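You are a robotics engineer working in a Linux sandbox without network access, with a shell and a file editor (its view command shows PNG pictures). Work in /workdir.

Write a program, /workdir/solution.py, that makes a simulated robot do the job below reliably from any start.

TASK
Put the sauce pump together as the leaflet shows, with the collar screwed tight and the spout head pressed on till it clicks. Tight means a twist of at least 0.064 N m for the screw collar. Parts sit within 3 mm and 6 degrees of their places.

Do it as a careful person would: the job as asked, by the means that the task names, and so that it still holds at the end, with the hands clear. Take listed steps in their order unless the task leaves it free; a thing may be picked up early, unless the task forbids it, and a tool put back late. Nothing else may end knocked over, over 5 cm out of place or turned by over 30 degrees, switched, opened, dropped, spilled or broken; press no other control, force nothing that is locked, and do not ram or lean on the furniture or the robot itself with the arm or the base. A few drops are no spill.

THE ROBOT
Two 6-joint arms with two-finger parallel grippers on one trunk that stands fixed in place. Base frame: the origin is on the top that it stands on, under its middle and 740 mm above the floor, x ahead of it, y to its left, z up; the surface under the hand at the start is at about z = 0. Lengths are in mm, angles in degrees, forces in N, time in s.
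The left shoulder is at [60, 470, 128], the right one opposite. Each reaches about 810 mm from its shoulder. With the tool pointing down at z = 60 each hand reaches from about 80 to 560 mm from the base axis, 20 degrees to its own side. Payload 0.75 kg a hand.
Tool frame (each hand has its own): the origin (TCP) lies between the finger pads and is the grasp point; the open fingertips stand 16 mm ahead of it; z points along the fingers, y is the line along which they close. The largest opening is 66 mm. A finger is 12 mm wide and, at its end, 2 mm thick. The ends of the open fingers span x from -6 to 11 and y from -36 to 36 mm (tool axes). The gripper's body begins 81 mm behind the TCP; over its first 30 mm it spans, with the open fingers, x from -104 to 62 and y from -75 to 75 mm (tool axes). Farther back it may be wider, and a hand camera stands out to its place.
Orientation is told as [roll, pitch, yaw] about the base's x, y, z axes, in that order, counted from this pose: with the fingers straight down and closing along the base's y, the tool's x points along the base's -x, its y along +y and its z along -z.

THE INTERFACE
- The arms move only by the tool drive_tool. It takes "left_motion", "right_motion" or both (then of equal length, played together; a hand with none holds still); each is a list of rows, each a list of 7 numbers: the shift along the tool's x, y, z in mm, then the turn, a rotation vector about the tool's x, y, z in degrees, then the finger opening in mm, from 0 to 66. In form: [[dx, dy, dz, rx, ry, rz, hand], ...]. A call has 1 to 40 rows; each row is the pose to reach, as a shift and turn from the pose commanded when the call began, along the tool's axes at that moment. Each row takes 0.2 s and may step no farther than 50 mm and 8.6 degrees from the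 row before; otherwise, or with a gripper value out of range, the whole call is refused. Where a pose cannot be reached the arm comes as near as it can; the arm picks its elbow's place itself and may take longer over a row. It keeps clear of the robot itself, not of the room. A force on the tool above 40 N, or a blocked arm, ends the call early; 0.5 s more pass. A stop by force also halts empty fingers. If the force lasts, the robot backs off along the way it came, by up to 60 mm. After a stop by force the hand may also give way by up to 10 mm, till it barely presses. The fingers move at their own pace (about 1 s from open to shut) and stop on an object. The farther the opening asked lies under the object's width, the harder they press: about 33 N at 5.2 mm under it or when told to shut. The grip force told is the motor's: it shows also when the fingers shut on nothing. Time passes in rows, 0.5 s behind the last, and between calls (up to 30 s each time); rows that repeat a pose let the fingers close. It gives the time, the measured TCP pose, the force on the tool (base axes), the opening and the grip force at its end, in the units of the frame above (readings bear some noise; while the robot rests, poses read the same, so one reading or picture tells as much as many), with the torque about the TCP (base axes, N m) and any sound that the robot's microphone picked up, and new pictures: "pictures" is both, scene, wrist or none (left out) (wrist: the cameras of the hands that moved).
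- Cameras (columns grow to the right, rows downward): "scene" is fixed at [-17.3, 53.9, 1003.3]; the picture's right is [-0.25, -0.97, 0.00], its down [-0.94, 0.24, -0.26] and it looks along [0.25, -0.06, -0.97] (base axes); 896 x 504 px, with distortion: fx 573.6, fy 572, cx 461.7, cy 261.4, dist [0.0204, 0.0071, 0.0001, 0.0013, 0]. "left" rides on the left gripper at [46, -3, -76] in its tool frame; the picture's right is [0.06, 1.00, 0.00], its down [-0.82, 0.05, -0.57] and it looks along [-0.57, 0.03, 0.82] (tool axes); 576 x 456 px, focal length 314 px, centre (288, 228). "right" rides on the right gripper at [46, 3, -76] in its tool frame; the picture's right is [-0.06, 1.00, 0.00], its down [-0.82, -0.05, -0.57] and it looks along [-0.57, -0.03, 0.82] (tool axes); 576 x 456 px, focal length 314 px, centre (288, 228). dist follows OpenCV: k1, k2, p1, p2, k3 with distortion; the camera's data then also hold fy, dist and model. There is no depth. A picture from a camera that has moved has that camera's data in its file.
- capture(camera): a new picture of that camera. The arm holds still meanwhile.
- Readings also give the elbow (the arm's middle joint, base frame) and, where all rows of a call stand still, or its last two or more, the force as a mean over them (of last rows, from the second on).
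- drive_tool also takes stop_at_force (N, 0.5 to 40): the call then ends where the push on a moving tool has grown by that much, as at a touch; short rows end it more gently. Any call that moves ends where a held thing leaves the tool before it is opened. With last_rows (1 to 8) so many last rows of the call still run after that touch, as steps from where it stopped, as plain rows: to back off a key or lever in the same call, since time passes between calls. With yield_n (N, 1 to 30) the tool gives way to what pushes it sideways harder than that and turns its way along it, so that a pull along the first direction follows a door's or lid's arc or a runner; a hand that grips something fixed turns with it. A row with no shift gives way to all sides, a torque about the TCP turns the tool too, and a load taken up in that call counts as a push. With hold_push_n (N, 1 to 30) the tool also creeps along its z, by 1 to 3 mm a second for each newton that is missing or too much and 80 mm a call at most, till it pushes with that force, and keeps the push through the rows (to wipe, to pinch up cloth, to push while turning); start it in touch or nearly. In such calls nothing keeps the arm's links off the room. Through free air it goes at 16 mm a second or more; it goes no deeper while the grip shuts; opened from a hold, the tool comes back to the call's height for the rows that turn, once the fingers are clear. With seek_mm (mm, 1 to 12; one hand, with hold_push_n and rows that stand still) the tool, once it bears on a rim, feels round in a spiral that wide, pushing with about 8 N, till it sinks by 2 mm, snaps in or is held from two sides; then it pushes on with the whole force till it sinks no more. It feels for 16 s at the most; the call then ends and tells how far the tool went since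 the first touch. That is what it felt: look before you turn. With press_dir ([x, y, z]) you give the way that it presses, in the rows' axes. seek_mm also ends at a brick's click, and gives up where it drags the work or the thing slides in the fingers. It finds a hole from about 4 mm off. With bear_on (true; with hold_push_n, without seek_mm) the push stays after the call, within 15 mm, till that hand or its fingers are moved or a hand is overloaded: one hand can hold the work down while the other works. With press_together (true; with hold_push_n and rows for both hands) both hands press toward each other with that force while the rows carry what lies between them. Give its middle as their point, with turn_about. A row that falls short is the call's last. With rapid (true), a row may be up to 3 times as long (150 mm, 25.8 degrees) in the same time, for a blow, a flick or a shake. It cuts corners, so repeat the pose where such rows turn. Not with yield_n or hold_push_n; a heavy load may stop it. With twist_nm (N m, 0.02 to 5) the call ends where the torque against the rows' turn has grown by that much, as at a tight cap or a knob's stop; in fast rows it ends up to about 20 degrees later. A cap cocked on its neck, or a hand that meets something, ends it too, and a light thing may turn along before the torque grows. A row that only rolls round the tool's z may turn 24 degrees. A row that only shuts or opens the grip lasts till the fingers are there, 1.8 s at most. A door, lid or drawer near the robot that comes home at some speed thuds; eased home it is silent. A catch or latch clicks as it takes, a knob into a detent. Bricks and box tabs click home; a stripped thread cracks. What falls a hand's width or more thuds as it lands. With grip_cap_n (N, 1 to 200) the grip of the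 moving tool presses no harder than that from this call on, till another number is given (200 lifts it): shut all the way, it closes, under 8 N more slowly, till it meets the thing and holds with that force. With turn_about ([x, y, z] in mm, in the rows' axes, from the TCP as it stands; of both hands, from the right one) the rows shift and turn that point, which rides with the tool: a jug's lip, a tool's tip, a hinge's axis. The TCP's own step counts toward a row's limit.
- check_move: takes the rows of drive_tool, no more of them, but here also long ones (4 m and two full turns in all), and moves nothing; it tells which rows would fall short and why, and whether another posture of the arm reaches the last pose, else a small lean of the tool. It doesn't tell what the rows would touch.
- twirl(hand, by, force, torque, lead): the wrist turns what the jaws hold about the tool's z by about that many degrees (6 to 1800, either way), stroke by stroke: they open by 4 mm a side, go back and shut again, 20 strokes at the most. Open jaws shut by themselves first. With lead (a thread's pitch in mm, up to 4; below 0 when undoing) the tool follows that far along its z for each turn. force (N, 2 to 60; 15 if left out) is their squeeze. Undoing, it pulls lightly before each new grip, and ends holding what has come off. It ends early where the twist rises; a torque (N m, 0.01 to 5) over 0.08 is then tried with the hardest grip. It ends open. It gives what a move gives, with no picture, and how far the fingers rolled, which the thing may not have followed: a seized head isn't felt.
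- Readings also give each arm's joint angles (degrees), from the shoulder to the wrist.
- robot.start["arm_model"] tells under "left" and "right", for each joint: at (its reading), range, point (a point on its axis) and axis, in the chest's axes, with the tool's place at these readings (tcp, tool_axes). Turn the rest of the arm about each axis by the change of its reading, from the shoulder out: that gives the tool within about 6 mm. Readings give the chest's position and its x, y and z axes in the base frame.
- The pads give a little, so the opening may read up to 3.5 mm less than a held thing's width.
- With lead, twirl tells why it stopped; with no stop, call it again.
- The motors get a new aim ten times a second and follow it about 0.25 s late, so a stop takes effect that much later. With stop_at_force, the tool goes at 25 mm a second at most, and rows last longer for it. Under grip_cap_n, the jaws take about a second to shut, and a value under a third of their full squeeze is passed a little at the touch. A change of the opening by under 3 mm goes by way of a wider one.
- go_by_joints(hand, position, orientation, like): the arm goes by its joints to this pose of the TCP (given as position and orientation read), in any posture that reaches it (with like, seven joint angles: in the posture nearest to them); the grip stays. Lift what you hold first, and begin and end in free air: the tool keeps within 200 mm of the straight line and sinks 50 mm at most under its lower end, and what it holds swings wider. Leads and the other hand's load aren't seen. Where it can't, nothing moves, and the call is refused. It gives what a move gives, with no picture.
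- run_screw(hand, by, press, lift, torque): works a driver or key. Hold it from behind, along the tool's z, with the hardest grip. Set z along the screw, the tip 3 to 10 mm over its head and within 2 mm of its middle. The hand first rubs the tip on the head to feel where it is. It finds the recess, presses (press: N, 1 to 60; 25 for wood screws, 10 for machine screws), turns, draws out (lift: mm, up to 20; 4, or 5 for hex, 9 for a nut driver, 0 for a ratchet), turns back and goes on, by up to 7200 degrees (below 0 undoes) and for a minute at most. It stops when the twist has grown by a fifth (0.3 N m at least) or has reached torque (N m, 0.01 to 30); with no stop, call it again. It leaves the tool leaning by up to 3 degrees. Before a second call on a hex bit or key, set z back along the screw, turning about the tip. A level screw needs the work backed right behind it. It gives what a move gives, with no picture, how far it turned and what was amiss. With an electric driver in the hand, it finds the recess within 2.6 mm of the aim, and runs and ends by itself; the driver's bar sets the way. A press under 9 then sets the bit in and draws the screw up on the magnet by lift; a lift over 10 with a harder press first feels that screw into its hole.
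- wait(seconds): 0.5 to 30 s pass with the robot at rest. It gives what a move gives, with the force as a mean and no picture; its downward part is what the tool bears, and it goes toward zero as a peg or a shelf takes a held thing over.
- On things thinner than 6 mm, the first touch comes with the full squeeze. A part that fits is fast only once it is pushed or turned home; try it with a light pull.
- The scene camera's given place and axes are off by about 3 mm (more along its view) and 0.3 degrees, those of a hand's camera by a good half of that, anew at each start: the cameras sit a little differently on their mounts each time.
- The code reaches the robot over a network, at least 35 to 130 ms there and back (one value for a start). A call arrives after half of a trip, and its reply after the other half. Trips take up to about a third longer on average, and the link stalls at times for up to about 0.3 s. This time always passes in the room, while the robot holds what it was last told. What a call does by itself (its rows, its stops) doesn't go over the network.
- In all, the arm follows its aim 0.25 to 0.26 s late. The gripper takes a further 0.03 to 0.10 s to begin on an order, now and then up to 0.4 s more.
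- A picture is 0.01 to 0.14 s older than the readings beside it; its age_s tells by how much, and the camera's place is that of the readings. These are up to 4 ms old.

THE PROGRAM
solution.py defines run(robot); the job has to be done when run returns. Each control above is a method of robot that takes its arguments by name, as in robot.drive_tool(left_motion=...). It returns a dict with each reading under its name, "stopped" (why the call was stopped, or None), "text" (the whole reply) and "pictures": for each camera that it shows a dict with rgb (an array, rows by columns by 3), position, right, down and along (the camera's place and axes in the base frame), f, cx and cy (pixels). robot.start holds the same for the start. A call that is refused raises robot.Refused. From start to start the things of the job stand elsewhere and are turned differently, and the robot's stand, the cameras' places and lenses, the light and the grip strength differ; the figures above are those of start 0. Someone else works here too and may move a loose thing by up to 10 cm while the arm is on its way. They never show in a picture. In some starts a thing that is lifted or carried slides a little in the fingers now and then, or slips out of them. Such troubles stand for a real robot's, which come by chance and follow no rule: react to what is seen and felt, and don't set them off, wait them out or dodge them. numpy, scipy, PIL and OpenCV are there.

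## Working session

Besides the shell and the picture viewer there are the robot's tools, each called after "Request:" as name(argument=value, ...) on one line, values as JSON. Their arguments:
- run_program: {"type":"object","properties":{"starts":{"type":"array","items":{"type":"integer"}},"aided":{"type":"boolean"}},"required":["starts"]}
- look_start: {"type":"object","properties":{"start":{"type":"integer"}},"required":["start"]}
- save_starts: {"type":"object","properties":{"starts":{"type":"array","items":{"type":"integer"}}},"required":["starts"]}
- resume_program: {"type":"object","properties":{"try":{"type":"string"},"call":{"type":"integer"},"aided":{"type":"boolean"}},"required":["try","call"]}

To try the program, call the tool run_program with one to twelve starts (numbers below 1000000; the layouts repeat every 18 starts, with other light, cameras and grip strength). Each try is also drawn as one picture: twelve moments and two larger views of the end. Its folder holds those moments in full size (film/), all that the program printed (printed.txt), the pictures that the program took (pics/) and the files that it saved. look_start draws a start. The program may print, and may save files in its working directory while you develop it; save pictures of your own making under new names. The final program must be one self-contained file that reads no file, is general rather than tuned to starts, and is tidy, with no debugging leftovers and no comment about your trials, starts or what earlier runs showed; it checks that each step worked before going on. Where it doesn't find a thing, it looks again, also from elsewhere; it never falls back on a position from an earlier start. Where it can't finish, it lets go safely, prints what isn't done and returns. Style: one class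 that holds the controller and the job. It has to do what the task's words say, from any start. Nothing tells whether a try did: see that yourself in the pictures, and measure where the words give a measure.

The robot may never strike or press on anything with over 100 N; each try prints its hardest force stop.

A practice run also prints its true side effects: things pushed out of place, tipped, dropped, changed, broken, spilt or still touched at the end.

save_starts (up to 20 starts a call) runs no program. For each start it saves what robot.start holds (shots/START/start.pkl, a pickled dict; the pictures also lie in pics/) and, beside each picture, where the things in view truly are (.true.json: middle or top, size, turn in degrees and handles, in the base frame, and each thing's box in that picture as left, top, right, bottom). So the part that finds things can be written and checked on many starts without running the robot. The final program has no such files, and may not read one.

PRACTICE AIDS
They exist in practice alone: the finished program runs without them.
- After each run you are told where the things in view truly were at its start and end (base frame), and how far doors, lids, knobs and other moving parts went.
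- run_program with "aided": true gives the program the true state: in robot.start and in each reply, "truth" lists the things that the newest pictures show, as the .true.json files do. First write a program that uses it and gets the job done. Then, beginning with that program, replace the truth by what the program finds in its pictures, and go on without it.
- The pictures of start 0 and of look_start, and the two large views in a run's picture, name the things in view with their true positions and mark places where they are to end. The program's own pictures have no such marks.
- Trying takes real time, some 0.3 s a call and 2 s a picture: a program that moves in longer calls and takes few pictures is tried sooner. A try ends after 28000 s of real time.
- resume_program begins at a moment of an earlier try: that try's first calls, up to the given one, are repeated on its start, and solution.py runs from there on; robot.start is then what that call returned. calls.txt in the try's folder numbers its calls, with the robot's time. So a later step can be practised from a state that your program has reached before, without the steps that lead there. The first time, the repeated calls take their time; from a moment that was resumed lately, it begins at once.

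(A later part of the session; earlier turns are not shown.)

View /workdir/view/a.png

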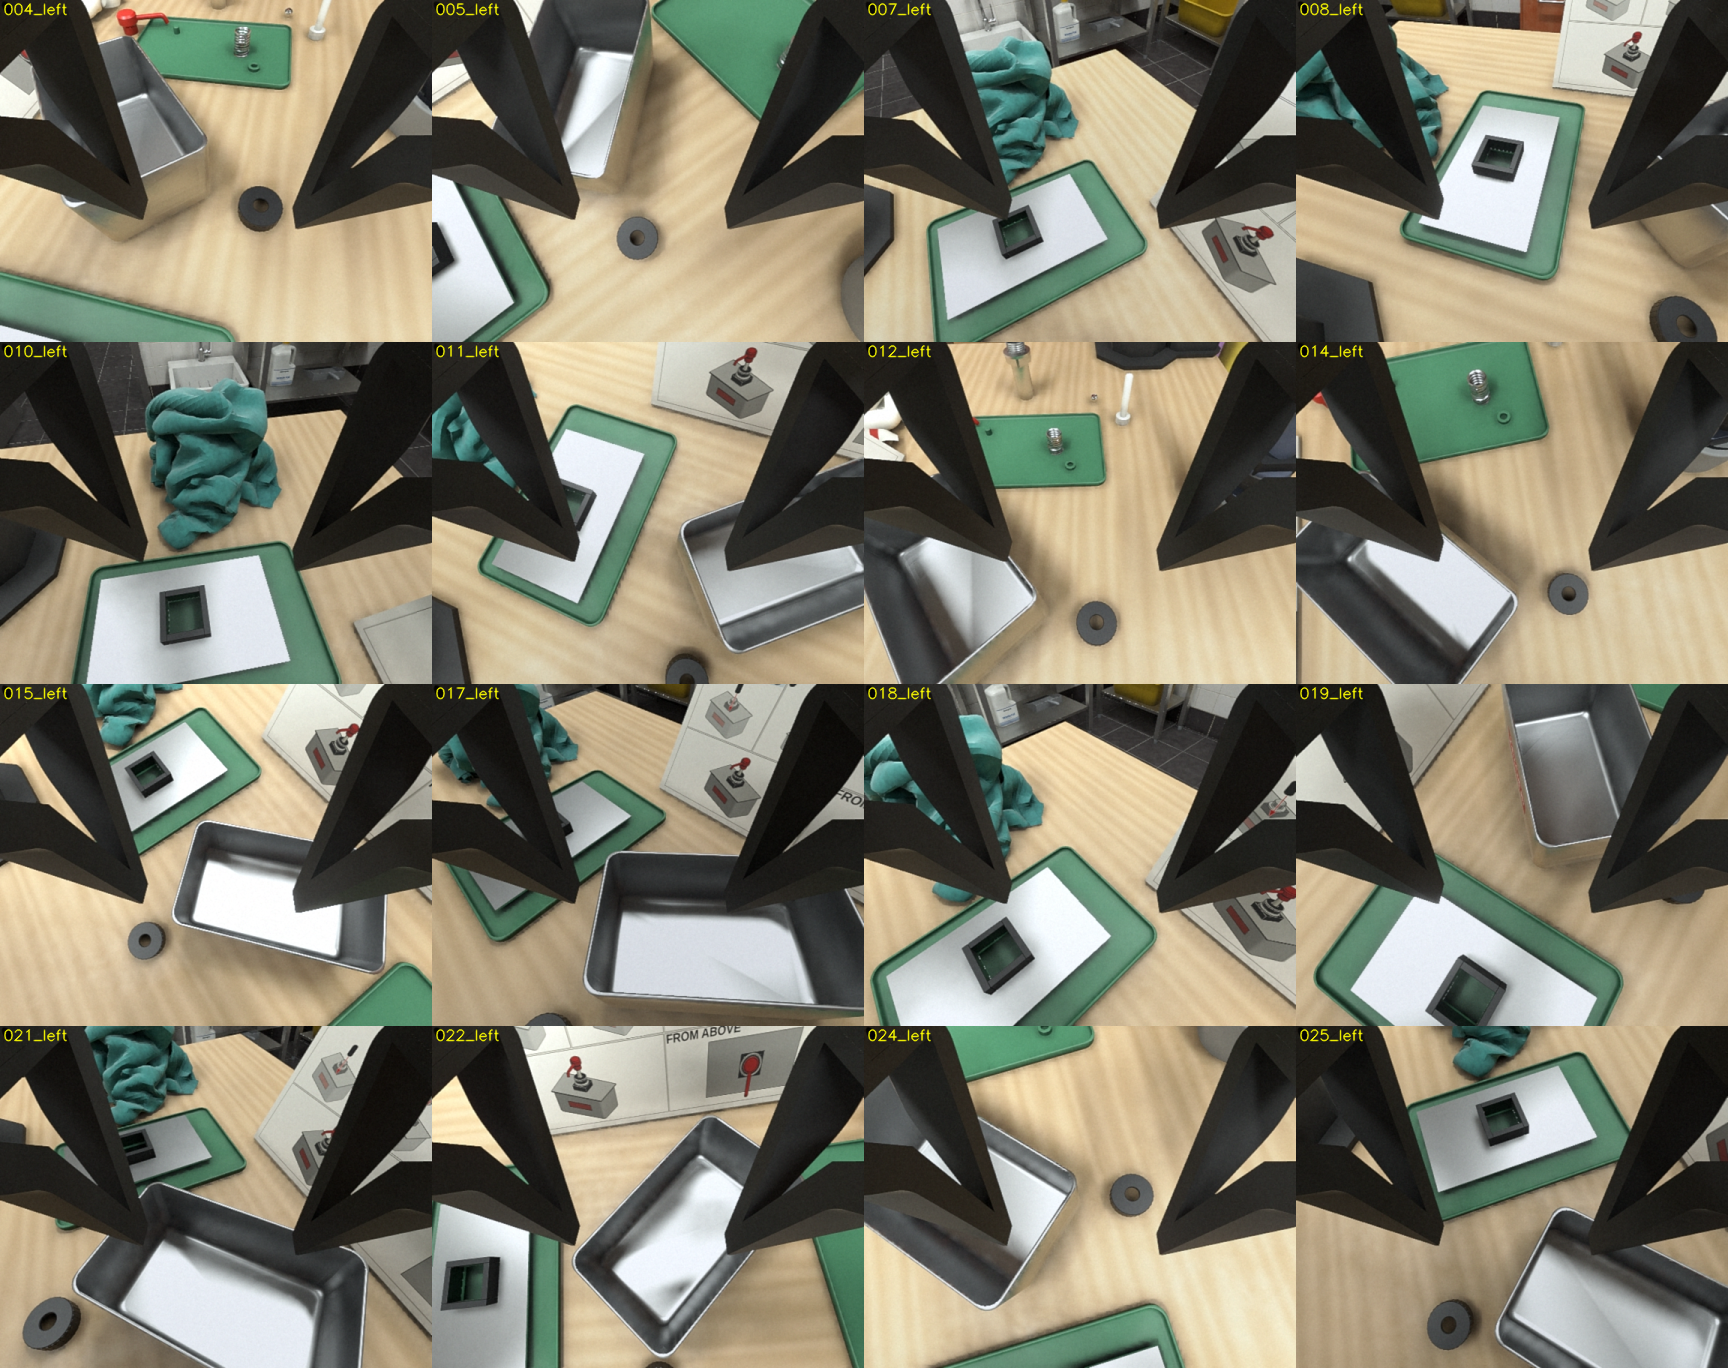

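```bash
cd /workdir; cat > dev/geo.py <<'EOF'
import numpy as np, cv2, pickle, json
from scipy.spatial.transform import Rotation as Rot
R0 = np.diag([-1.0, 1.0, -1.0])
def rpy2R(o): return Rot.from_euler('xyz', o, degrees=True).as_matrix() @ R0
def load(run):
    L = pickle.load(open(f'/workdir/runs/{run}/log.pkl','rb'))
    for e in L:
        for c,p in e.get('pictures',{}).items():
            p['rgb'] = cv2.imdecode(np.frombuffer(p['png'],np.uint8),1)[:,:,::-1].copy()
    return L
def camRt(p):
    R = np.array([p['right'],p['down'],p['along']],float).T
    u,_,v = np.linalg.svd(R)
    return u@v, np.array(p['position'],float)
def proj(P,R,t,f=314.3,c=(288,228)):
    q=(P-t)@R
    return q[...,:2]/q[...,2:]*f+np.array(c)-0.5, q[...,2]
def rrect(a,b,r,z,step=5):
    pts=[];tan=[]
    for k in range(4):
        c,s=np.cos(k*np.pi/2),np.sin(k*np.pi/2); M=np.array([[c,-s],[s,c]])
        A,B=(a/2,b/2) if k%2==0 else (b/2,a/2)
        n=max(2,int(2*(B-r)/step))
        for y in (np.arange(n)+.5)/n*2*(B-r)-(B-r):
            pts.append([*(M@[A,y]),z]); tan.append([*(M@[0,1]),0])
    return np.array(pts),np.array(tan)
def circ(r,z,n=24):
    a=np.arange(n)*2*np.pi/n
    return np.c_[r*np.cos(a),r*np.sin(a),np.full(n,z)], np.c_[-np.sin(a),np.cos(a),np.zeros(n)]
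def place(m,xy,yaw,z=0):
    R=Rot.from_euler('z',yaw,degrees=True).as_matrix()
    return m[0]@R.T+[xy[0],xy[1],z], m[1]@R.T
def cat(ms): return np.vstack([m[0] for m in ms]),np.vstack([m[1] for m in ms])
def truth_all(L):
    T={}
    for e in L:
        for t in e.get('truth',[]): T.setdefault(t['name'],t)
    return T
def world_model(T):
    ms=[]
    t=T['sauce jar']; ms.append(place(rrect(189,109,12,85),t['centre'],t['yaw']))
    t=T['pump lid']; ms.append(place(rrect(196,116,0,15),t['centre'],t['yaw'])); ms.append(place(rrect(52,52,0,33),t['centre'],t['yaw']))
    for n in ('green parts tray','green lid tray'):
        t=T[n]; ms.append(place(rrect(170,260,12,10),t['centre'],t['yaw']))
    t=T['screw collar']; ms.append(place(circ(21,t['foot_top_z'][1]),t['centre'],0))
    t=T['pump barrel']; ms.append(place(circ(16,t['foot_top_z'][1]),t['centre'],0))
    t=T['spout head']
    t=T['valve ball']; ms.append(place(circ(8,t['centre'][2],10),t['centre'],0))
    return cat(ms)
def draw(im,P,R,t,col=(255,0,255),sc=1):
    uv,z=proj(P,R,t)
    for (u,v),d in zip(uv,z):
        if d>10 and abs(u)<2000 and abs(v)<2000: cv2.circle(im,(int(round(((u+.5)*sc-.5)*8)),int(round(((v+.5)*sc-.5)*8))),8,col,-1,cv2.LINE_AA,3)
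    return im
def mont(ims,cols,out='/workdir/view/a.png',rgb=True):
    H=max(i.shape[0] for i in ims); W=max(i.shape[1] for i in ims)
    rows=(len(ims)+cols-1)//cols
    M=np.zeros((H*rows,W*cols,3),np.uint8)
    for k,i in enumerate(ims): M[k//cols*H:k//cols*H+i.shape[0],k%cols*W:k%cols*W+i.shape[1]]=i if i.ndim==3 else i[...,None]
    cv2.imwrite(out,M[:,:,::-1] if rgb else M)
EOF
cat > dev/a1.py <<'EOF'
from geo import *
L=load('005_start0'); T=truth_all(L); M=world_model(T)
ims=[]
for i in (5,6,10,12,15,16,28,30,33):
    e=L[i]; p=e['pictures'][e['hand']]; R,t=camRt(p)
    ims.append(draw(p['rgb'].copy(),M[0],R,t)[::-1,::-1])
mont(ims,3)
EOF
cd dev; python3 a1.py
```

```text
(no output)
```

View /workdir/view/a.png

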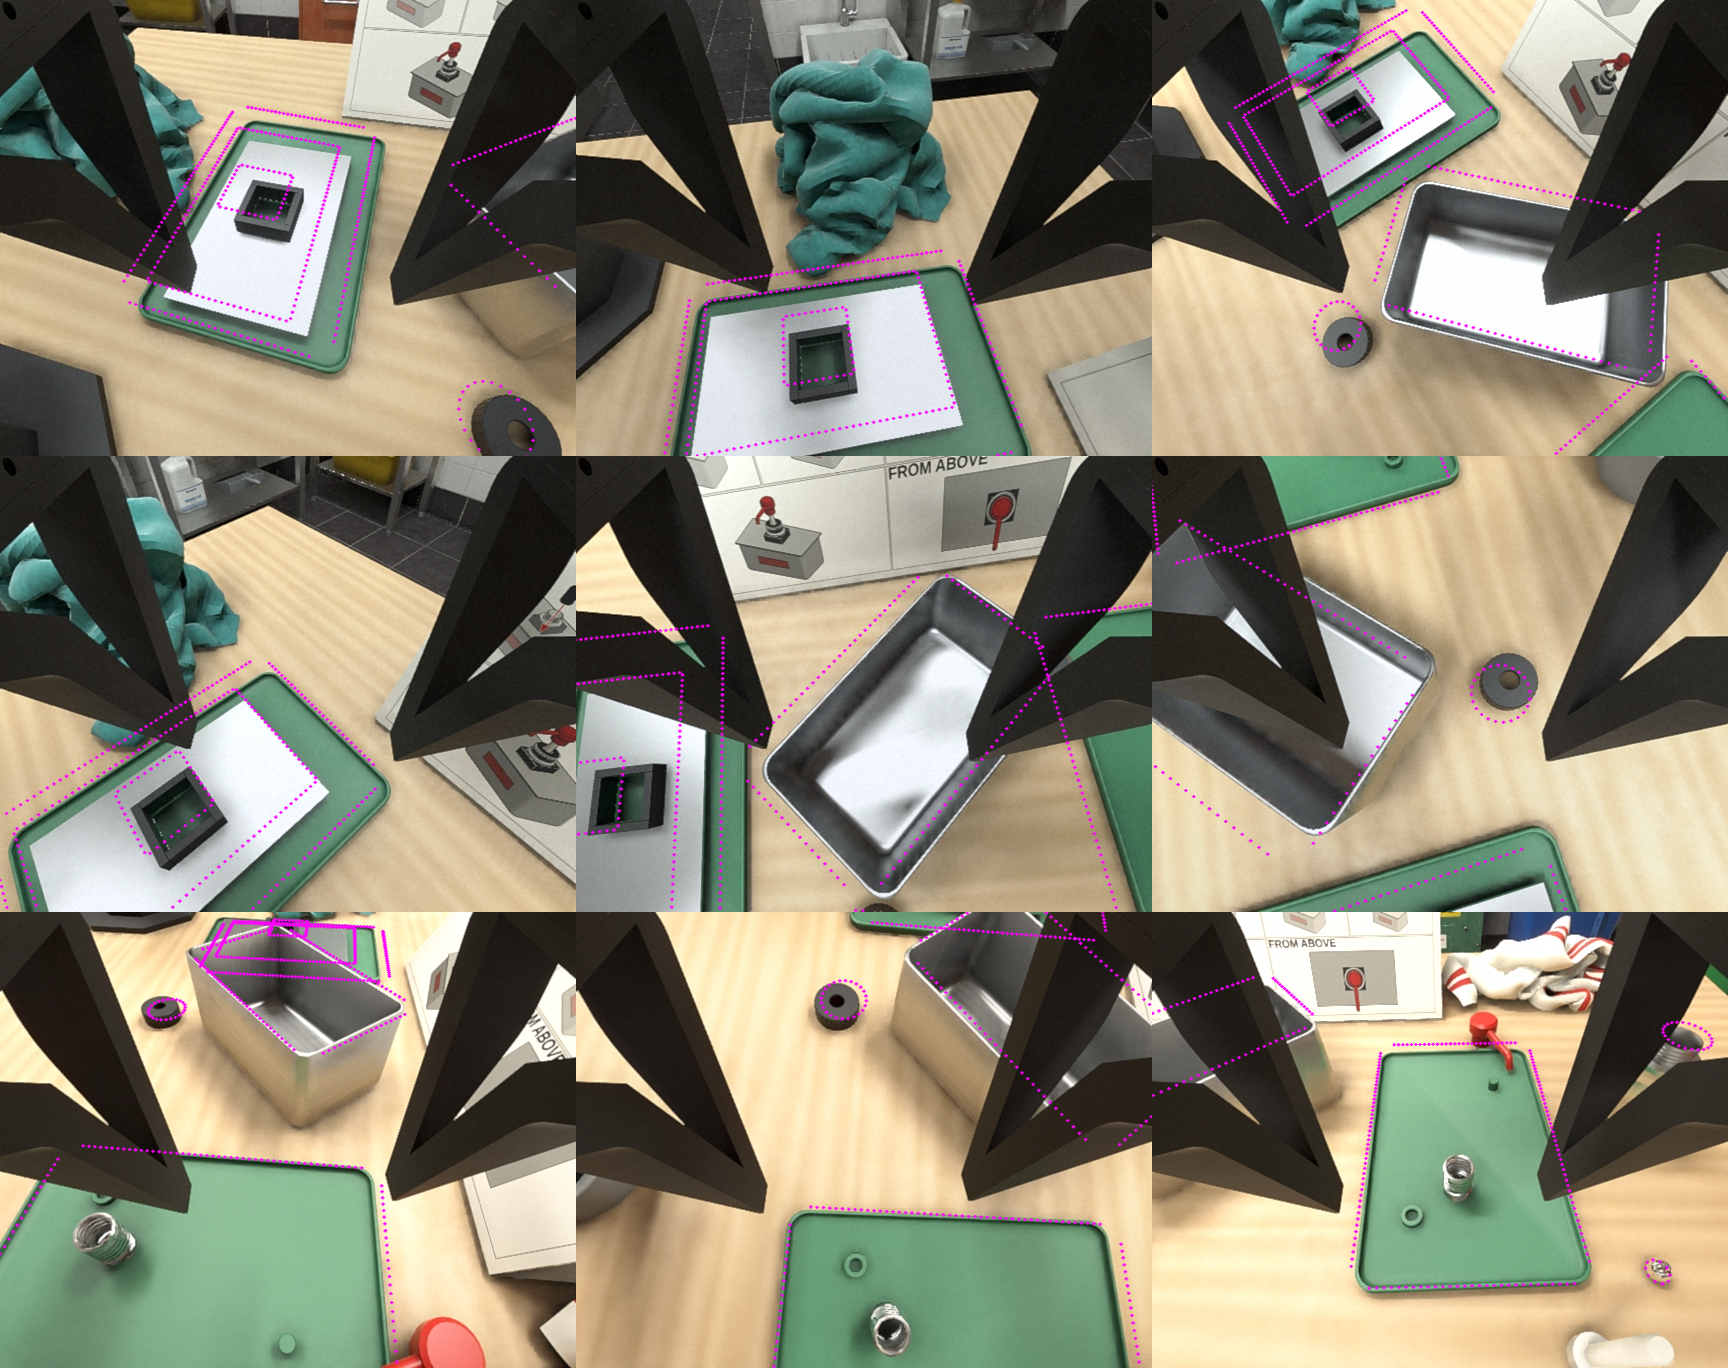

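```bash
cd /workdir/dev; cat > fit0.py <<'EOF'
from geo import *
from scipy.ndimage import map_coordinates
def finger_mask(ims):
    g=np.array([im.max(2) for im in ims]); m=(np.percentile(g,85,axis=0)<85).astype(np.uint8)
    m=cv2.morphologyEx(m,cv2.MORPH_OPEN,np.ones((5,5)))
    return cv2.dilate(m,np.ones((9,9)))>0
def grads(rgb,s):
    im=cv2.GaussianBlur(np.log(rgb.astype(np.float32)+25),(0,0),s)
    return cv2.Sobel(im,cv2.CV_32F,1,0)/8,cv2.Sobel(im,cv2.CV_32F,0,1)/8
def samp(A,uv):
    sh=uv.shape[:-1]; m=uv.reshape(1,-1,2).astype(np.float32)
    out=[cv2.remap(A,m[:,i:i+30000],None,cv2.INTER_LINEAR) for i in range(0,m.shape[1],30000)]
    return np.concatenate(out,1).reshape(*sh,-1)
def pn(P,Tn,R,t):
    uv,z=proj(P,R,t); uv2,_=proj(P+Tn*0.5,R,t); d=uv2-uv; d/=np.linalg.norm(d,axis=1,keepdims=True)+1e-9
    return uv,np.c_[-d[:,1],d[:,0]],z
def model(T,t):
    ms=[]
    x=T['sauce jar']; ms.append(place(rrect(189,109,12,85),x['centre'],x['yaw']))
    x=T['pump lid']; ms.append(place(rrect(196,116,0,LZ),x['centre'],x['yaw'])); ms.append(place(rrect(BO,BO,0,33,3),x['centre'],x['yaw']))
    for n in ('green parts tray','green lid tray'):
        x=T[n]; P,Tn=place(rrect(170,260,12,10),x['centre'],x['yaw'])
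        N=np.c_[Tn[:,1],-Tn[:,0]]; k=((t[:2]-P[:,:2])*N).sum(1)<0
        ms.append((P[k],Tn[k]))
        P=P[~k].copy(); P[:,2]=1; ms.append((P[::3],Tn[~k][::3]))
    x=T['screw collar']; P,Tn=place(circ(21,x['foot_top_z'][1],30),x['centre'],0)
    N=np.c_[Tn[:,1],-Tn[:,0]]; k=((t[:2]-P[:,:2])*N).sum(1)<0; ms.append((P[k],Tn[k]))
    P,Tn=cat(ms)
    # hide what is behind the jar
    x=T['sauce jar']; Rj=Rot.from_euler('z',x['yaw'],degrees=True).as_matrix(); c=np.array([*x['centre'][:2],0])
    a=(P-c)@Rj; b=(t-c)@Rj; s=np.linspace(0.02,1,40)[:,None,None]; Q=a+(b-a)*s
    hid=((abs(Q[...,0])<96)&(abs(Q[...,1])<56)&(Q[...,2]<84)).any(0)
    return P[~hid],Tn[~hid]
LZ=17;BO=50
def fit(p,T,mask):
    R,t=camRt(p); P,Tn=model(T,t)
    gx,gy=grads(p['rgb'],2.0); ok=(~mask).astype(np.float32); ok[:3]=0; ok[-3:]=0; ok[:,:3]=0; ok[:,-3:]=0
    uv,n,z=pn(P,Tn,R,t); k=(z>30)&(abs(uv[:,0]-288)<330)&(abs(uv[:,1]-228)<270); P,Tn=P[k],Tn[k]
    if len(P)<30: return None
    G=np.dstack([gx,gy])*ok[...,None]
    best=[]
    for rz in np.arange(-6,6.1,1.5):
        for rx in np.arange(-7,7.1,.6):
            Rs=R@Rot.from_rotvec([[rx,ry,rz] for ry in np.arange(-7,7.1,.6)],degrees=True).as_matrix()
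            uv,n,z=pn(P,Tn,Rs[len(Rs)//2],t)
            q=np.einsum('pi,kij->kpj',P-t,Rs); U=q[...,:2]/q[...,2:]*314.3+[287.5,227.5]
            g=samp(G,U); sc=np.minimum(np.linalg.norm(g[...,:3]*n[:,:1]+g[...,3:]*n[:,1:],axis=-1),0.08).sum(1)
            j=sc.argmax(); best.append((sc[j],Rs[j]))
    R=max(best,key=lambda b:b[0])[1]; t0=t.copy()
    gx,gy=grads(p['rgb'],0.8); G=np.dstack([gx,gy])
    for W,sg in ((10,4),(8,3),(6,2),(4,1.5),(3,1),(3,.7),(2,.7)):
        uv,n,z=pn(P,Tn,R,t); s=np.arange(-W,W+.01,.25)
        U=uv[:,None]+n[:,None]*s[:,None]; g=samp(G,U); m=np.linalg.norm(g[...,:3]*n[:,None,:1]+g[...,3:]*n[:,None,1:],axis=-1)
        v=samp(ok,U)[...,0].min(1)>.9
        j=(m*np.exp(-(s/W)**2/2)).argmax(1); v&=(m[np.arange(len(j)),j]>0.04)&(j>0)&(j<len(s)-1)
        tgt=uv+n*s[j,None]
        for it in range(4):
            def res(x): return ((proj(P[v],R@Rot.from_rotvec(x[:3],degrees=True).as_matrix(),t+x[3:])[0]-tgt[v])*n[v]).sum(1)
            r=res(np.zeros(6)); J=np.array([(res(e*.01)-r)/.01 for e in np.eye(6)]).T
            w=1/(1+(r/sg)**2); H=J.T@(J*w[:,None])+np.diag([0,0,0,1,1,1])*.02
            dx=-np.linalg.solve(H,J.T@(w*r)+.02*np.r_[0,0,0,t-t0]); R=R@Rot.from_rotvec(dx[:3],degrees=True).as_matrix(); t=t+dx[3:]
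    return dict(R=R,t=t,n=int(v.sum()),inl=float((abs(r)<1).mean()),sd=np.sqrt(np.diag(np.linalg.inv(H)))*2,P=P,H=H)
if __name__=='__main__':
    out={}
    for run in ('005_start0','005_start5','005_start10'):
        L=load(run); T=truth_all(L); ims=[]
        for h in ('left','right'):
            E=[e for e in L if e.get('hand')==h]; mask=finger_mask([e['pictures'][h]['rgb'] for e in E]); res=[]
            for e in E:
                p=e['pictures'][h]; f=fit(p,T,mask)
                if f is None: continue
                f['q']=np.array(e[h+'_joint angles']); f['R0'],f['t0']=camRt(p); f['pos']=e[h+'_position']; f['ori']=e[h+'_orientation']; f['F']=e[h+'_ft_force']; f['M']=e[h+'_moment']; f['cmd']=e['cmd']
                res.append(f); ims.append(draw(p['rgb'].copy(),f['P'],f['R'],f['t'])[::-1,::-1])
            out[run,h]=(res,L[0]['arm_model'][h])
        mont(ims[2:8]+ims[28:31],3,f'/workdir/view/{run}.png')
    pickle.dump(out,open('fit0.pkl','wb'))
    for k,(res,_) in out.items():
        if k[0]!='005_start0': continue
        print(k)
        for f in res:
            print(f['n'],'%.2f'%f['inl'],np.round(f['q'][[0,1,3,4,5,6]]).astype(int),'dR',np.round(Rot.from_matrix(f['R']@f['R0'].T).as_rotvec(degrees=True),1),'dt',np.round(f['t']-f['t0'],1),'sd',np.round(f['sd'][3:].max(),1))
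EOF
time python3 fit0.py
```

```text
('005_start0', 'left')
183 0.87 [ 59  -7 114   0  73 -24] dR [ 2.4 -1.7 -0.3] dt [2.1 1.8 4.9] sd 0.7
130 0.95 [ 65  16  82   8 100  25] dR [ 3.5 -1.7 -0.3] dt [ 3.3 -1.3  5.7] sd 1.2
266 0.89 [37  6 83  0 92 96] dR [2.  0.2 0.3] dt [1.6 2.5 7.6] sd 2.2
300 0.91 [ 54 -23 126   0  78  65] dR [ 2.7 -0.7  0. ] dt [1.9 3.4 4.3] sd 1.3
247 0.88 [ 27  -6 100   0  85 103] dR [2.9 0.3 0.5] dt [ 0.5 -2.   4.6] sd 2.0
268 0.80 [38  4 94 16 94 56] dR [ 2.1  0.1 -0.4] dt [1.9 5.3 9.6] sd 1.0
141 0.92 [ 66   0  95   0  85 -28] dR [ 2.5 -1.3  0.2] dt [5.1 3.1 9.1] sd 1.4
124 0.93 [ 70  21  71 -12 104 -36] dR [ 2.1 -2.5  0.3] dt [-0.4  1.4  8.8] sd 1.2
329 0.89 [47  9 82 20 87 97] dR [ 2.4 -0.9 -0.4] dt [-2.7  3.3  4.4] sd 1.1
229 0.87 [55 10 88  0 80 95] dR [ 2.5 -0.4 -0.2] dt [0.4 1.3 6.4] sd 0.8
234 0.92 [31  3 94  0 83 76] dR [ 3.3 -0.1  0.2] dt [-1.2 -2.8  3.1] sd 1.5
236 0.81 [ 44  10  92  -6  95 -18] dR [ 1.8 -1.2  0.5] dt [ 2.8  4.6 11.2] sd 0.9
245 0.88 [ 53  22  70   0  88 114] dR [ 2.2 -1.5  0.2] dt [-3.5  0.3  6.3] sd 0.9
196 0.83 [ 46  27  61  12 108  38] dR [ 2.3 -0.6 -0.1] dt [1.6 3.7 8.7] sd 1.3
114 0.93 [ 66   9  96 -14  90 -43] dR [ 3.  -2.2  0.7] dt [ 2.4 -2.9 10.9] sd 1.1
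315 0.90 [ 40  -4 107  20  72 102] dR [ 2.3 -0.1 -0.9] dt [-1.2  3.4  3.8] sd 0.7
318 0.79 [ 42 -26 130   0  76 -14] dR [ 2.7 -1.5  0.2] dt [-0.2  3.9  6.3] sd 1.0
221 0.96 [ 27   1 104   0  75 -40] dR [ 2.6  1.  -0.1] dt [6.7 2.9 9.6] sd 1.1
200 0.84 [41 16 83 20 84 80] dR [ 2.6 -0.3 -0.6] dt [-1.6  1.2  5.5] sd 0.8
208 0.89 [66 19 66  0 95 96] dR [ 2.7 -1.9  0.7] dt [-2.8  0.4  1.1] sd 1.3
131 0.84 [53  9 96  0 76 41] dR [ 2.  -0.7 -0.7] dt [0.4 6.4 6.3] sd 1.0
252 0.88 [ 57  20  79   0  81 113] dR [ 2.2 -1.5  0. ] dt [-1.9  0.7  4.3] sd 0.7
158 0.90 [ 61   6  87   0  87 -40] dR [ 2.6 -1.1  0.1] dt [4.9 2.1 9.1] sd 1.0
290 0.97 [ 55 -29 124   0  84  32] dR [ 2.4 -0.7  0.1] dt [4.  5.4 5.8] sd 1.2
('005_start0', 'right')
78 1.00 [ 42   8  89 -13  97 -43] dR [ 0.4 -1.3 -0.5] dt [ 0.5 -8.8  7.7] sd 10.4
171 0.96 [ 65  15  83   0  82 -60] dR [-0.5 -1.7 -1.5] dt [-6.8  1.7  2. ] sd 1.6
359 0.84 [ 49  22  75   0  83 -50] dR [-0.7 -1.4 -0.9] dt [-1.9 -7.7  7.9] sd 0.8
354 0.74 [69  4 86  0 90 18] dR [-0.4 -1.6 -1.4] dt [-8.6  2.5  5.4] sd 1.4
136 0.97 [ 73  38  44  -9 116 -26] dR [-1.  -2.6 -1.5] dt [-10.6   8.6   2.6] sd 1.4
339 0.81 [ 72  17  80   0  84 -18] dR [-0.2 -2.2 -1.5] dt [-9.3  3.8 -0.3] sd 0.8
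135 0.99 [73  6 94  0 80 70] dR [ 0.7 -0.5 -1. ] dt [-4.5  0.6 10.5] sd 1.8
11 0.82 [ 31  -8 107  16  94  50] dR [-1.   7.2  1.2] dt [-0.1 -0.5 -0.2] sd 14.1
76 0.99 [49 21 63  0 96 85] dR [ 0.  -1.1 -1. ] dt [-2.7  3.2 10.3] sd 10.6
361 0.88 [ 47  14  73   0  94 -74] dR [-1.1 -1.8 -1.1] dt [-2.7  1.9 10. ] sd 1.8
225 0.88 [ 53  -3 106   0  77 -61] dR [-1.  -1.1 -0.9] dt [-0.9 -1.6  9.4] sd 1.7
128 0.98 [ 67  23  77   3 100   9] dR [-1.5 -1.8 -1. ] dt [-5.8  6.7  7.9] sd 2.1
102 0.82 [52 20 73  0 89 18] dR [-0.5  1.8 -0.8] dt [10.7  0.7 10.8] sd 2.5
268 0.79 [ 37 -16 109   0  87 -79] dR [-0.9 -1.9 -1.2] dt [-5.4 -7.7 10.1] sd 3.1
294 0.94 [ 41 -13 111   0  82 -50] dR [-0.9 -1.3 -1.1] dt [-3.7 -2.3  8.2] sd 1.5
263 0.88 [ 64  -6 104   0  82  15] dR [-0.6 -1.8 -1.1] dt [-9.5  3.9  4.2] sd 1.1
95 0.87 [59 23 74  0 83 46] dR [-1.6  0.5 -1.9] dt [ 3.9 10.   7.2] sd 2.0
38 1.00 [ 49 -18 122   9  93  26] dR [ 0.3 -1.4 -1. ] dt [-4.5 -8.5  4.5] sd 9.8
110 0.92 [50 22 75 18 93 61] dR [-1.1 -0.4 -1.3] dt [0.1 5.  8. ] sd 4.1
74 0.97 [ 49  22  72   0  87 111] dR [-0.1 -1.5 -1. ] dt [ 1.  -0.5  0.6] sd 12.8
54 1.00 [41  5 91  0 84 19] dR [-0.   0.4 -1.1] dt [ 5.9 -2.   5.6] sd 8.3
19 0.89 [32 10 92 10 95 30] dR [ 0.5  4.3 -0.8] dt [-0.5 -1.3 -0.5] sd 14.1
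237 0.84 [45 -9 97  0 91 -8] dR [-0.8 -0.6 -1.3] dt [-0.6 -2.2  9.6] sd 2.7
real	0m58.283s
user	0m57.921s
sys	0m0.508s
```

View /workdir/view/005_start0.png

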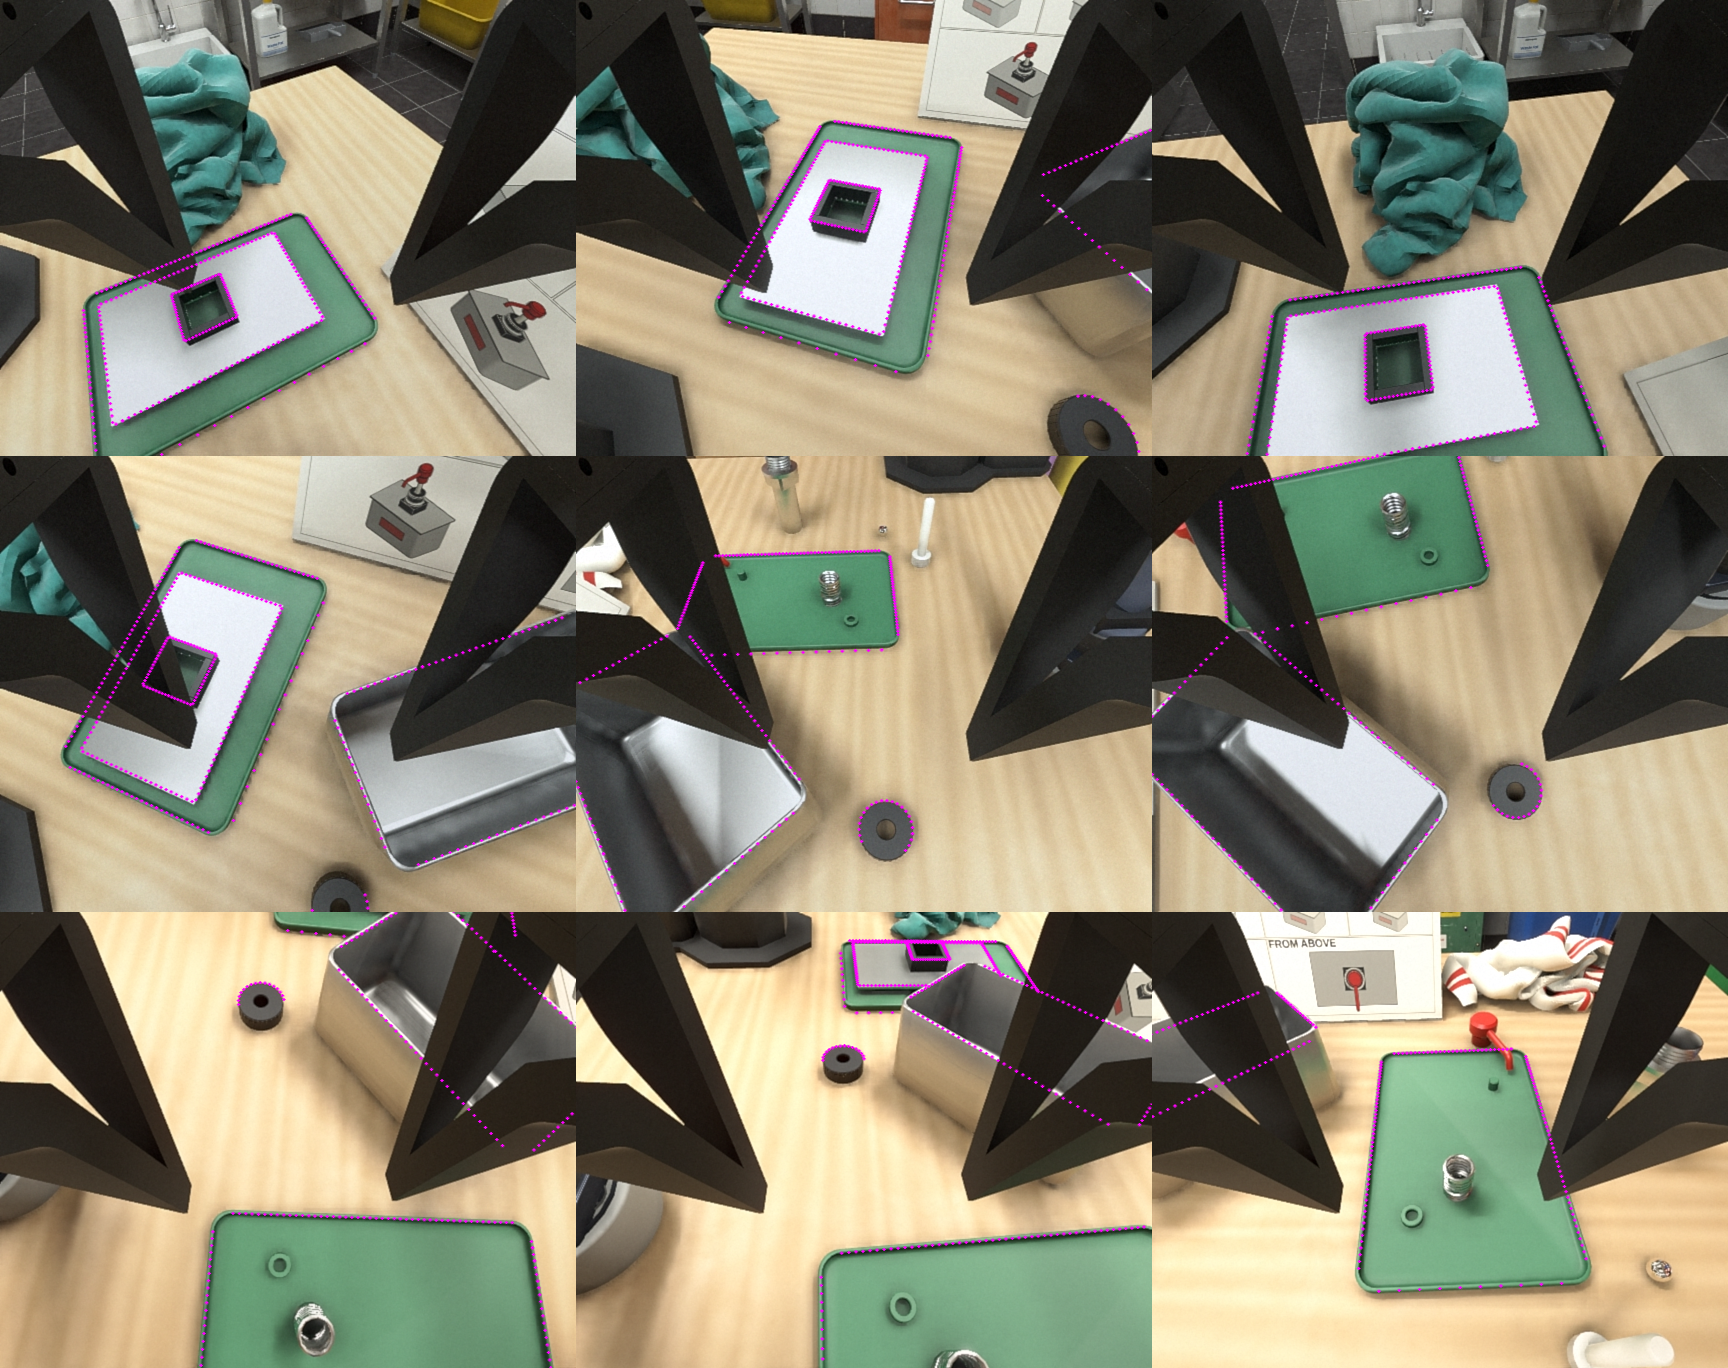

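```bash
cd /workdir/dev; cat > kin.py <<'EOF'
from geo import *
from scipy.optimize import least_squares
JI=[0,1,3,4,5,6]
def fk(am,q):
    R=np.eye(3); t=np.zeros(3); axes=[]; pts=[]
    for j in JI:
        a=np.array(am['axis'][j]); a/=np.linalg.norm(a); p=np.array(am['point'][j])+[0,0,128]
        axes.append(R@a); pts.append(R@p+t)
        Rj=Rot.from_rotvec(a*np.radians(q[j]-am['at'][j])).as_matrix()
        t=t+R@(p-Rj@p); R=R@Rj
    return R@np.array(am['tool_axes']).T, R@(np.array(am['tcp'])+[0,0,128])+t, np.array(axes), np.array(pts)
def design(am,f,opts):
    # columns: effect on (rotvec in base [deg], cam translation [mm])
    R,p,ax,pts=fk(am,f['q']); c=f['t0']; cols=[];sd=[];names=[]
    tw=[np.r_[a,np.radians(np.cross(a,c-pt))] for a,pt in zip(ax,pts)]
    for j in range(6): cols.append(tw[j]); sd.append(3); names.append(f'o{j+1}')
    for k in range(3): cols.append(np.r_[f['R0'][:,k],0,0,0]); sd.append(.3); names.append(f'cr{k}')
    for k in range(3): cols.append(np.r_[0,0,0,R[:,k]]); sd.append(2); names.append(f'ct{k}')
    mass=[(pts[1]*.5+pts[2]*.5,.8,1),(pts[2]*.4+pts[4]*.6,.8,3),(p-R[:,2]*130-R[:,0]*15,.9,5)]
    tau=np.array([sum(m*9.81*np.cross((x-pts[j])/1000,[0,0,-1])@ax[j] for x,m,k in mass if k>=j) for j in range(6)])
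    f['tau']=tau
    if 'sag' in opts:
        for j in (1,2,4): cols.append(tw[j]*tau[j]); sd.append(1); names.append(f's{j+1}')
    if 'play' in opts:
        for j in (3,4): cols.append(tw[j]*np.tanh(tau[j]/.03)); sd.append(1); names.append(f'b{j+1}')
    if 'dir' in opts:
        Jm=np.array([np.r_[a,np.radians(np.cross(a,p-pt))] for a,pt in zip(ax,pts)]).T
        dq=np.linalg.solve(Jm,np.r_[Rot.from_matrix(f['cmd'][1]@rpy2R(f['ori']).T).as_rotvec(degrees=True),f['cmd'][0]-f['pos']])
        for j in range(6): cols.append(tw[j]*np.tanh(dq[j]/.15)); sd.append(.5); names.append(f'd{j+1}')
    if 'gain' in opts:
        q=f['q'][JI]-[50,0,90,0,85,0]
        for j in range(6): cols.append(tw[j]*q[j]/100); sd.append(1); names.append(f'g{j+1}')
    if 'base' in opts:
        for k in range(3): cols.append(np.r_[0,0,0,np.eye(3)[k]]); sd.append(10); names.append(f'bt{k}')
        for k in range(2): cols.append(np.r_[np.eye(3)[k],np.radians(np.cross(np.eye(3)[k],c-pts[0]))]); sd.append(1); names.append(f'br{k}')
    return np.array(cols).T,np.array(sd),names
def solve(res,am,opts,show=False):
    res=[f for f in res if f['inl']>.7 and f['n']>70]
    A=[];b=[]
    for f in res:
        D,sd,names=design(am,f,opts); y=np.r_[Rot.from_matrix(f['R']@f['R0'].T).as_rotvec(degrees=True),f['t']-f['t0']]
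        T=np.eye(6); T[:3,:3]=f['R'].T
        Lc=np.linalg.cholesky((f['H']-np.diag([0,0,0,1,1,1])*.0199)/f['n']+1e-9*np.eye(6)).T@T
        A.append(Lc@D); b.append(Lc@y)
    w=np.ones(len(A))
    for it in range(10):
        x=np.linalg.lstsq(np.vstack([a*k for a,k in zip(A,w)]+[np.diag(.3/sd)]),np.concatenate([v*k for v,k in zip(b,w)]+[np.zeros(len(sd))]),rcond=None)[0]
        r=np.array([np.linalg.norm(a@x-v) for a,v in zip(A,b)]); w=1/np.sqrt(1+(r/2)**2)
    return dict(zip(names,np.round(x,2))),r
if __name__=='__main__':
    out=pickle.load(open('fit0.pkl','rb'))
    for opts in ([],['sag'],['sag','base'],['sag','play'],['sag','dir'],['sag','gain'],['sag','gain','play','dir','base']):
        print(opts,[ (round(float(np.median(r)),2),round(float(np.percentile(r,85)),2)) for r in [solve(res,am,opts)[1] for res,am in out.values()]])
    for opts in (['sag'],['sag','gain','play','dir','base']):
      for k,(res,am) in out.items():
        x,r=solve(res,am,opts); print(k[0][4:],k[1],' '.join(f'{a}={b}' for a,b in x.items()))
EOF
python3 kin.py
```

```text
[] [(1.13, 1.67), (1.45, 1.72), (1.54, 1.91), (1.16, 1.64), (1.06, 1.62), (1.44, 1.91)]
['sag'] [(1.03, 1.57), (1.45, 1.68), (1.58, 1.9), (1.23, 1.64), (1.12, 1.54), (1.18, 1.82)]
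['sag', 'base'] [(0.69, 1.06), (1.09, 1.56), (0.63, 1.17), (1.13, 1.52), (0.79, 1.3), (0.89, 1.84)]
['sag', 'play'] [(0.92, 1.58), (1.48, 1.68), (1.27, 1.84), (1.2, 1.66), (1.04, 1.32), (1.16, 1.82)]
['sag', 'dir'] [(0.79, 1.12), (1.07, 1.69), (1.16, 1.65), (1.16, 1.6), (1.03, 1.6), (1.12, 1.82)]
['sag', 'gain'] [(0.96, 1.52), (1.19, 1.48), (1.44, 1.74), (1.15, 1.53), (0.97, 1.21), (0.93, 1.88)]
['sag', 'gain', 'play', 'dir', 'base'] [(0.59, 1.05), (0.96, 1.44), (0.63, 1.08), (1.1, 1.4), (0.79, 1.11), (0.77, 1.71)]
start0 left o1=0.37 o2=1.3 o3=0.02 o4=-2.28 o5=2.27 o6=0.76 cr0=0.09 cr1=-0.22 cr2=-0.2 ct0=2.35 ct1=2.53 ct2=-4.95 s2=-0.09 s3=-0.36 s5=0.27
start0 right o1=0.39 o2=-0.06 o3=0.71 o4=-1.07 o5=0.15 o6=1.7 cr0=0.42 cr1=-0.03 cr2=-0.03 ct0=1.23 ct1=2.13 ct2=-6.26 s2=0.03 s3=-0.3 s5=0.47
start5 left o1=-1.37 o2=-0.31 o3=1.19 o4=2.35 o5=2.13 o6=-4.64 cr0=0.57 cr1=-0.02 cr2=0.06 ct0=0.72 ct1=-1.21 ct2=-2.65 s2=-0.03 s3=-0.44 s5=-0.5
start5 right o1=-0.58 o2=-0.62 o3=-0.46 o4=2.08 o5=0.12 o6=-2.25 cr0=-0.02 cr1=-0.11 cr2=-0.14 ct0=0.2 ct1=1.25 ct2=-2.63 s2=0.03 s3=0.19 s5=-0.03
start10 left o1=0.51 o2=1.27 o3=-0.37 o4=-2.33 o5=0.17 o6=0.59 cr0=-0.07 cr1=0.09 cr2=0.08 ct0=1.17 ct1=-0.88 ct2=-4.31 s2=-0.08 s3=0.02 s5=-0.92
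start10 right o1=-0.78 o2=-0.69 o3=3.55 o4=2.18 o5=0.65 o6=-1.43 cr0=0.33 cr1=-0.05 cr2=-0.04 ct0=3.74 ct1=-0.93 ct2=-4.1 s2=0.04 s3=-0.82 s5=-0.14
start0 left o1=0.71 o2=0.2 o3=0.04 o4=-1.98 o5=2.04 o6=1.01 cr0=0.14 cr1=-0.05 cr2=-0.1 ct0=1.21 ct1=2.09 ct2=-2.34 s2=0.04 s3=-0.13 s5=-0.31 b4=0.08 b5=0.04 d1=0.02 d2=0.01 d3=0.05 d4=0.04 d5=-0.04 d6=0.04 g1=0.56 g2=-0.04 g3=0.44 g4=-0.06 g5=-0.03 g6=-0.08 bt0=5.26 bt1=-0.84 bt2=1.56 br0=-0.21 br1=-0.66
start0 right o1=-0.18 o2=0.97 o3=-2.53 o4=-0.84 o5=-0.32 o6=1.19 cr0=0.28 cr1=0.01 cr2=-0.01 ct0=1.49 ct1=1.13 ct2=0.39 s2=-0.03 s3=0.43 s5=-0.03 b4=0.1 b5=0.05 d1=-0.08 d2=-0.0 d3=0.01 d4=-0.01 d5=-0.0 d6=-0.12 g1=0.63 g2=1.19 g3=1.02 g4=0.15 g5=-0.36 g6=0.13 bt0=-5.14 bt1=-1.27 bt2=11.16 br0=-0.3 br1=-0.45
start5 left o1=-0.85 o2=-0.31 o3=1.19 o4=2.69 o5=1.34 o6=-4.34 cr0=0.08 cr1=0.13 cr2=0.2 ct0=1.49 ct1=-2.36 ct2=-1.55 s2=-0.1 s3=-0.21 s5=0.17 b4=0.03 b5=0.02 d1=0.05 d2=-0.09 d3=-0.09 d4=0.02 d5=-0.04 d6=0.07 g1=-0.22 g2=0.16 g3=-0.2 g4=0.04 g5=0.07 g6=-0.05 bt0=5.67 bt1=2.97 bt2=5.96 br0=0.33 br1=0.58
start5 right o1=-0.67 o2=-0.62 o3=-5.39 o4=2.51 o5=0.82 o6=-2.32 cr0=-0.08 cr1=-0.23 cr2=-0.24 ct0=-0.01 ct1=1.87 ct2=-2.63 s2=-0.0 s3=1.18 s5=-0.35 b4=0.09 b5=-0.22 d1=0.04 d2=0.12 d3=0.1 d4=-0.01 d5=0.01 d6=0.07 g1=-0.22 g2=0.36 g3=0.38 g4=1.66 g5=-0.94 g6=0.25 bt0=-0.61 bt1=-3.56 bt2=-3.81 br0=-0.62 br1=-0.35
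start10 left o1=0.78 o2=-1.49 o3=-0.7 o4=-2.14 o5=0.49 o6=0.71 cr0=-0.24 cr1=-0.05 cr2=-0.03 ct0=1.74 ct1=0.12 ct2=-0.3 s2=0.13 s3=0.32 s5=-0.4 b4=-0.01 b5=-0.05 d1=0.0 d2=-0.03 d3=-0.0 d4=-0.03 d5=0.03 d6=-0.16 g1=1.15 g2=-0.24 g3=0.59 g4=0.27 g5=-0.42 g6=0.25 bt0=6.35 bt1=-3.02 bt2=2.22 br0=0.5 br1=0.35
start10 right o1=-0.85 o2=1.42 o3=-0.75 o4=2.47 o5=-0.8 o6=-1.57 cr0=0.21 cr1=0.11 cr2=0.09 ct0=3.68 ct1=-1.18 ct2=0.76 s2=-0.13 s3=0.49 s5=0.24 b4=0.11 b5=-0.08 d1=-0.01 d2=-0.06 d3=0.02 d4=0.14 d5=0.09 d6=-0.11 g1=0.77 g2=0.49 g3=-0.37 g4=-0.0 g5=-0.52 g6=0.17 bt0=1.3 bt1=-1.63 bt2=15.28 br0=0.1 br1=-0.42
```

```bash
cd /workdir/dev; cat > fr.py <<'EOF'
from kin import *
def jac(am,q):
    R,p,ax,pts=fk(am,q)
    return R,p,np.array([np.r_[a,np.radians(np.cross(a,p-pt))] for a,pt in zip(ax,pts)]).T
rows=[]
for run in ('005_start0','005_start5','005_start10'):
    L=pickle.load(open(f'/workdir/runs/{run}/log.pkl','rb'))
    for h in ('left','right'):
        am=L[0]['arm_model'][h]; prev=None; D=[];S=[];TAU=[];FE=[]
        for e in [e for e in L if e.get('hand')==h]:
            q=np.array(e[h+'_joint angles']); R,p,J=jac(am,q)
            FE.append(np.r_[Rot.from_matrix(R@rpy2R(e[h+'_orientation']).T).as_rotvec(degrees=True),p-e[h+'_position']])
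            dq=np.linalg.solve(J,np.r_[Rot.from_matrix(e['cmd'][1]@rpy2R(e[h+'_orientation']).T).as_rotvec(degrees=True),e['cmd'][0]-e[h+'_position']])
            if prev is not None:
                v=np.linalg.solve(J,np.r_[Rot.from_matrix(e['cmd'][1]@prev[1].T).as_rotvec(degrees=True),e['cmd'][0]-prev[0]])
                D.append(dq);S.append(v); TAU.append(np.hypot(*(p[:2]-[60,470 if h=='left' else -470])))
            prev=e['cmd']
        D=np.array(D);S=np.array(S)
        print(run,h,'fk err mean',np.round(np.mean(FE,0),2),'sd',np.round(np.std(FE,0),2))
        print('   ',' | '.join('+%.2f(%.2f) %.2f(%.2f)'%(D[S[:,j]>3,j].mean(),D[S[:,j]>3,j].std(),D[S[:,j]<-3,j].mean(),D[S[:,j]<-3,j].std()) for j in range(6)))
        rows.append((D,S,np.array(TAU)))
D,S,T=[np.concatenate([r[i] for r in rows]) for i in range(3)]
im=np.full((600,1200,3),255,np.uint8)
for j in range(6):
    ox,oy=j%3*400+200,j//3*300+150
    cv2.line(im,(ox-190,oy),(ox+190,oy),(0,0,0)); cv2.line(im,(ox,oy-140),(ox,oy+140),(0,0,0))
    for d,s,t in zip(D[:,j],S[:,j],T): cv2.circle(im,(int(ox+np.clip(s*4,-190,190)),int(oy-d*100)),3,(int(np.clip((t-300),0,255)),0,int(np.clip(555-t,0,255))),-1)
cv2.imwrite('../view/a.png',im)
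EOF
python3 fr.py 2>/dev/null
```

```text
005_start0 left fk err mean [ 0.01 -0.   -0.02 -0.01 -0.03  0.03] sd [0.04 0.06 0.05 0.23 0.2  0.25]
    +0.04(0.16) -0.05(0.14) | +0.42(0.21) -0.61(0.32) | +0.41(0.15) -0.31(0.40) | +0.29(0.17) -0.07(0.16) | +0.14(0.37) -0.16(0.18) | +0.17(0.16) -0.26(0.30)
005_start0 right fk err mean [ 0.01 -0.   -0.    0.01  0.   -0.03] sd [0.05 0.05 0.04 0.23 0.19 0.24]
    +0.02(0.22) 0.04(0.19) | +0.33(0.23) -0.53(0.32) | +0.36(0.20) -0.39(0.35) | +0.10(0.28) -0.17(0.22) | +0.25(0.24) -0.25(0.09) | +0.16(0.27) -0.24(0.34)
005_start5 left fk err mean [ 0.01  0.01  0.    0.03  0.01 -0.14] sd [0.04 0.06 0.05 0.19 0.18 0.24]
    +26.28(23.65) 12.18(16.72) | +2.94(8.77) -27.95(28.24) | +43.28(49.87) 4.15(13.98) | +2.63(4.09) 9.53(13.57) | +0.68(7.43) -16.37(19.49) | +-33.31(89.82) -42.17(48.62)
005_start5 right fk err mean [-0.   -0.01 -0.   -0.03  0.   -0.02] sd [0.04 0.04 0.05 0.2  0.19 0.31]
    +0.01(0.26) -0.05(0.12) | +0.36(0.20) -0.56(0.39) | +0.30(0.23) -0.60(0.31) | +0.18(0.31) -0.18(0.23) | +0.21(0.24) -0.03(0.17) | +0.09(0.18) -0.13(0.28)
005_start10 left fk err mean [-0.   -0.   -0.01 -0.07 -0.01  0.05] sd [0.04 0.05 0.05 0.18 0.16 0.2 ]
    +-0.00(0.14) -0.02(0.17) | +0.56(0.22) -0.41(0.25) | +0.05(0.18) -0.44(0.28) | +0.18(0.11) -0.10(0.26) | +0.33(0.10) 0.06(0.22) | +0.16(0.16) -0.08(0.33)
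005_start10 right fk err mean [ 0.01 -0.01  0.01  0.05  0.11  0.07] sd [0.05 0.04 0.05 0.21 0.21 0.2 ]
    +0.07(0.14) -0.08(0.14) | +0.51(0.16) -0.33(0.22) | +0.19(0.11) -0.60(0.25) | +0.17(0.00) -0.09(0.16) | +0.34(0.26) -0.07(0.07) | +0.32(0.18) -0.21(0.20)
```

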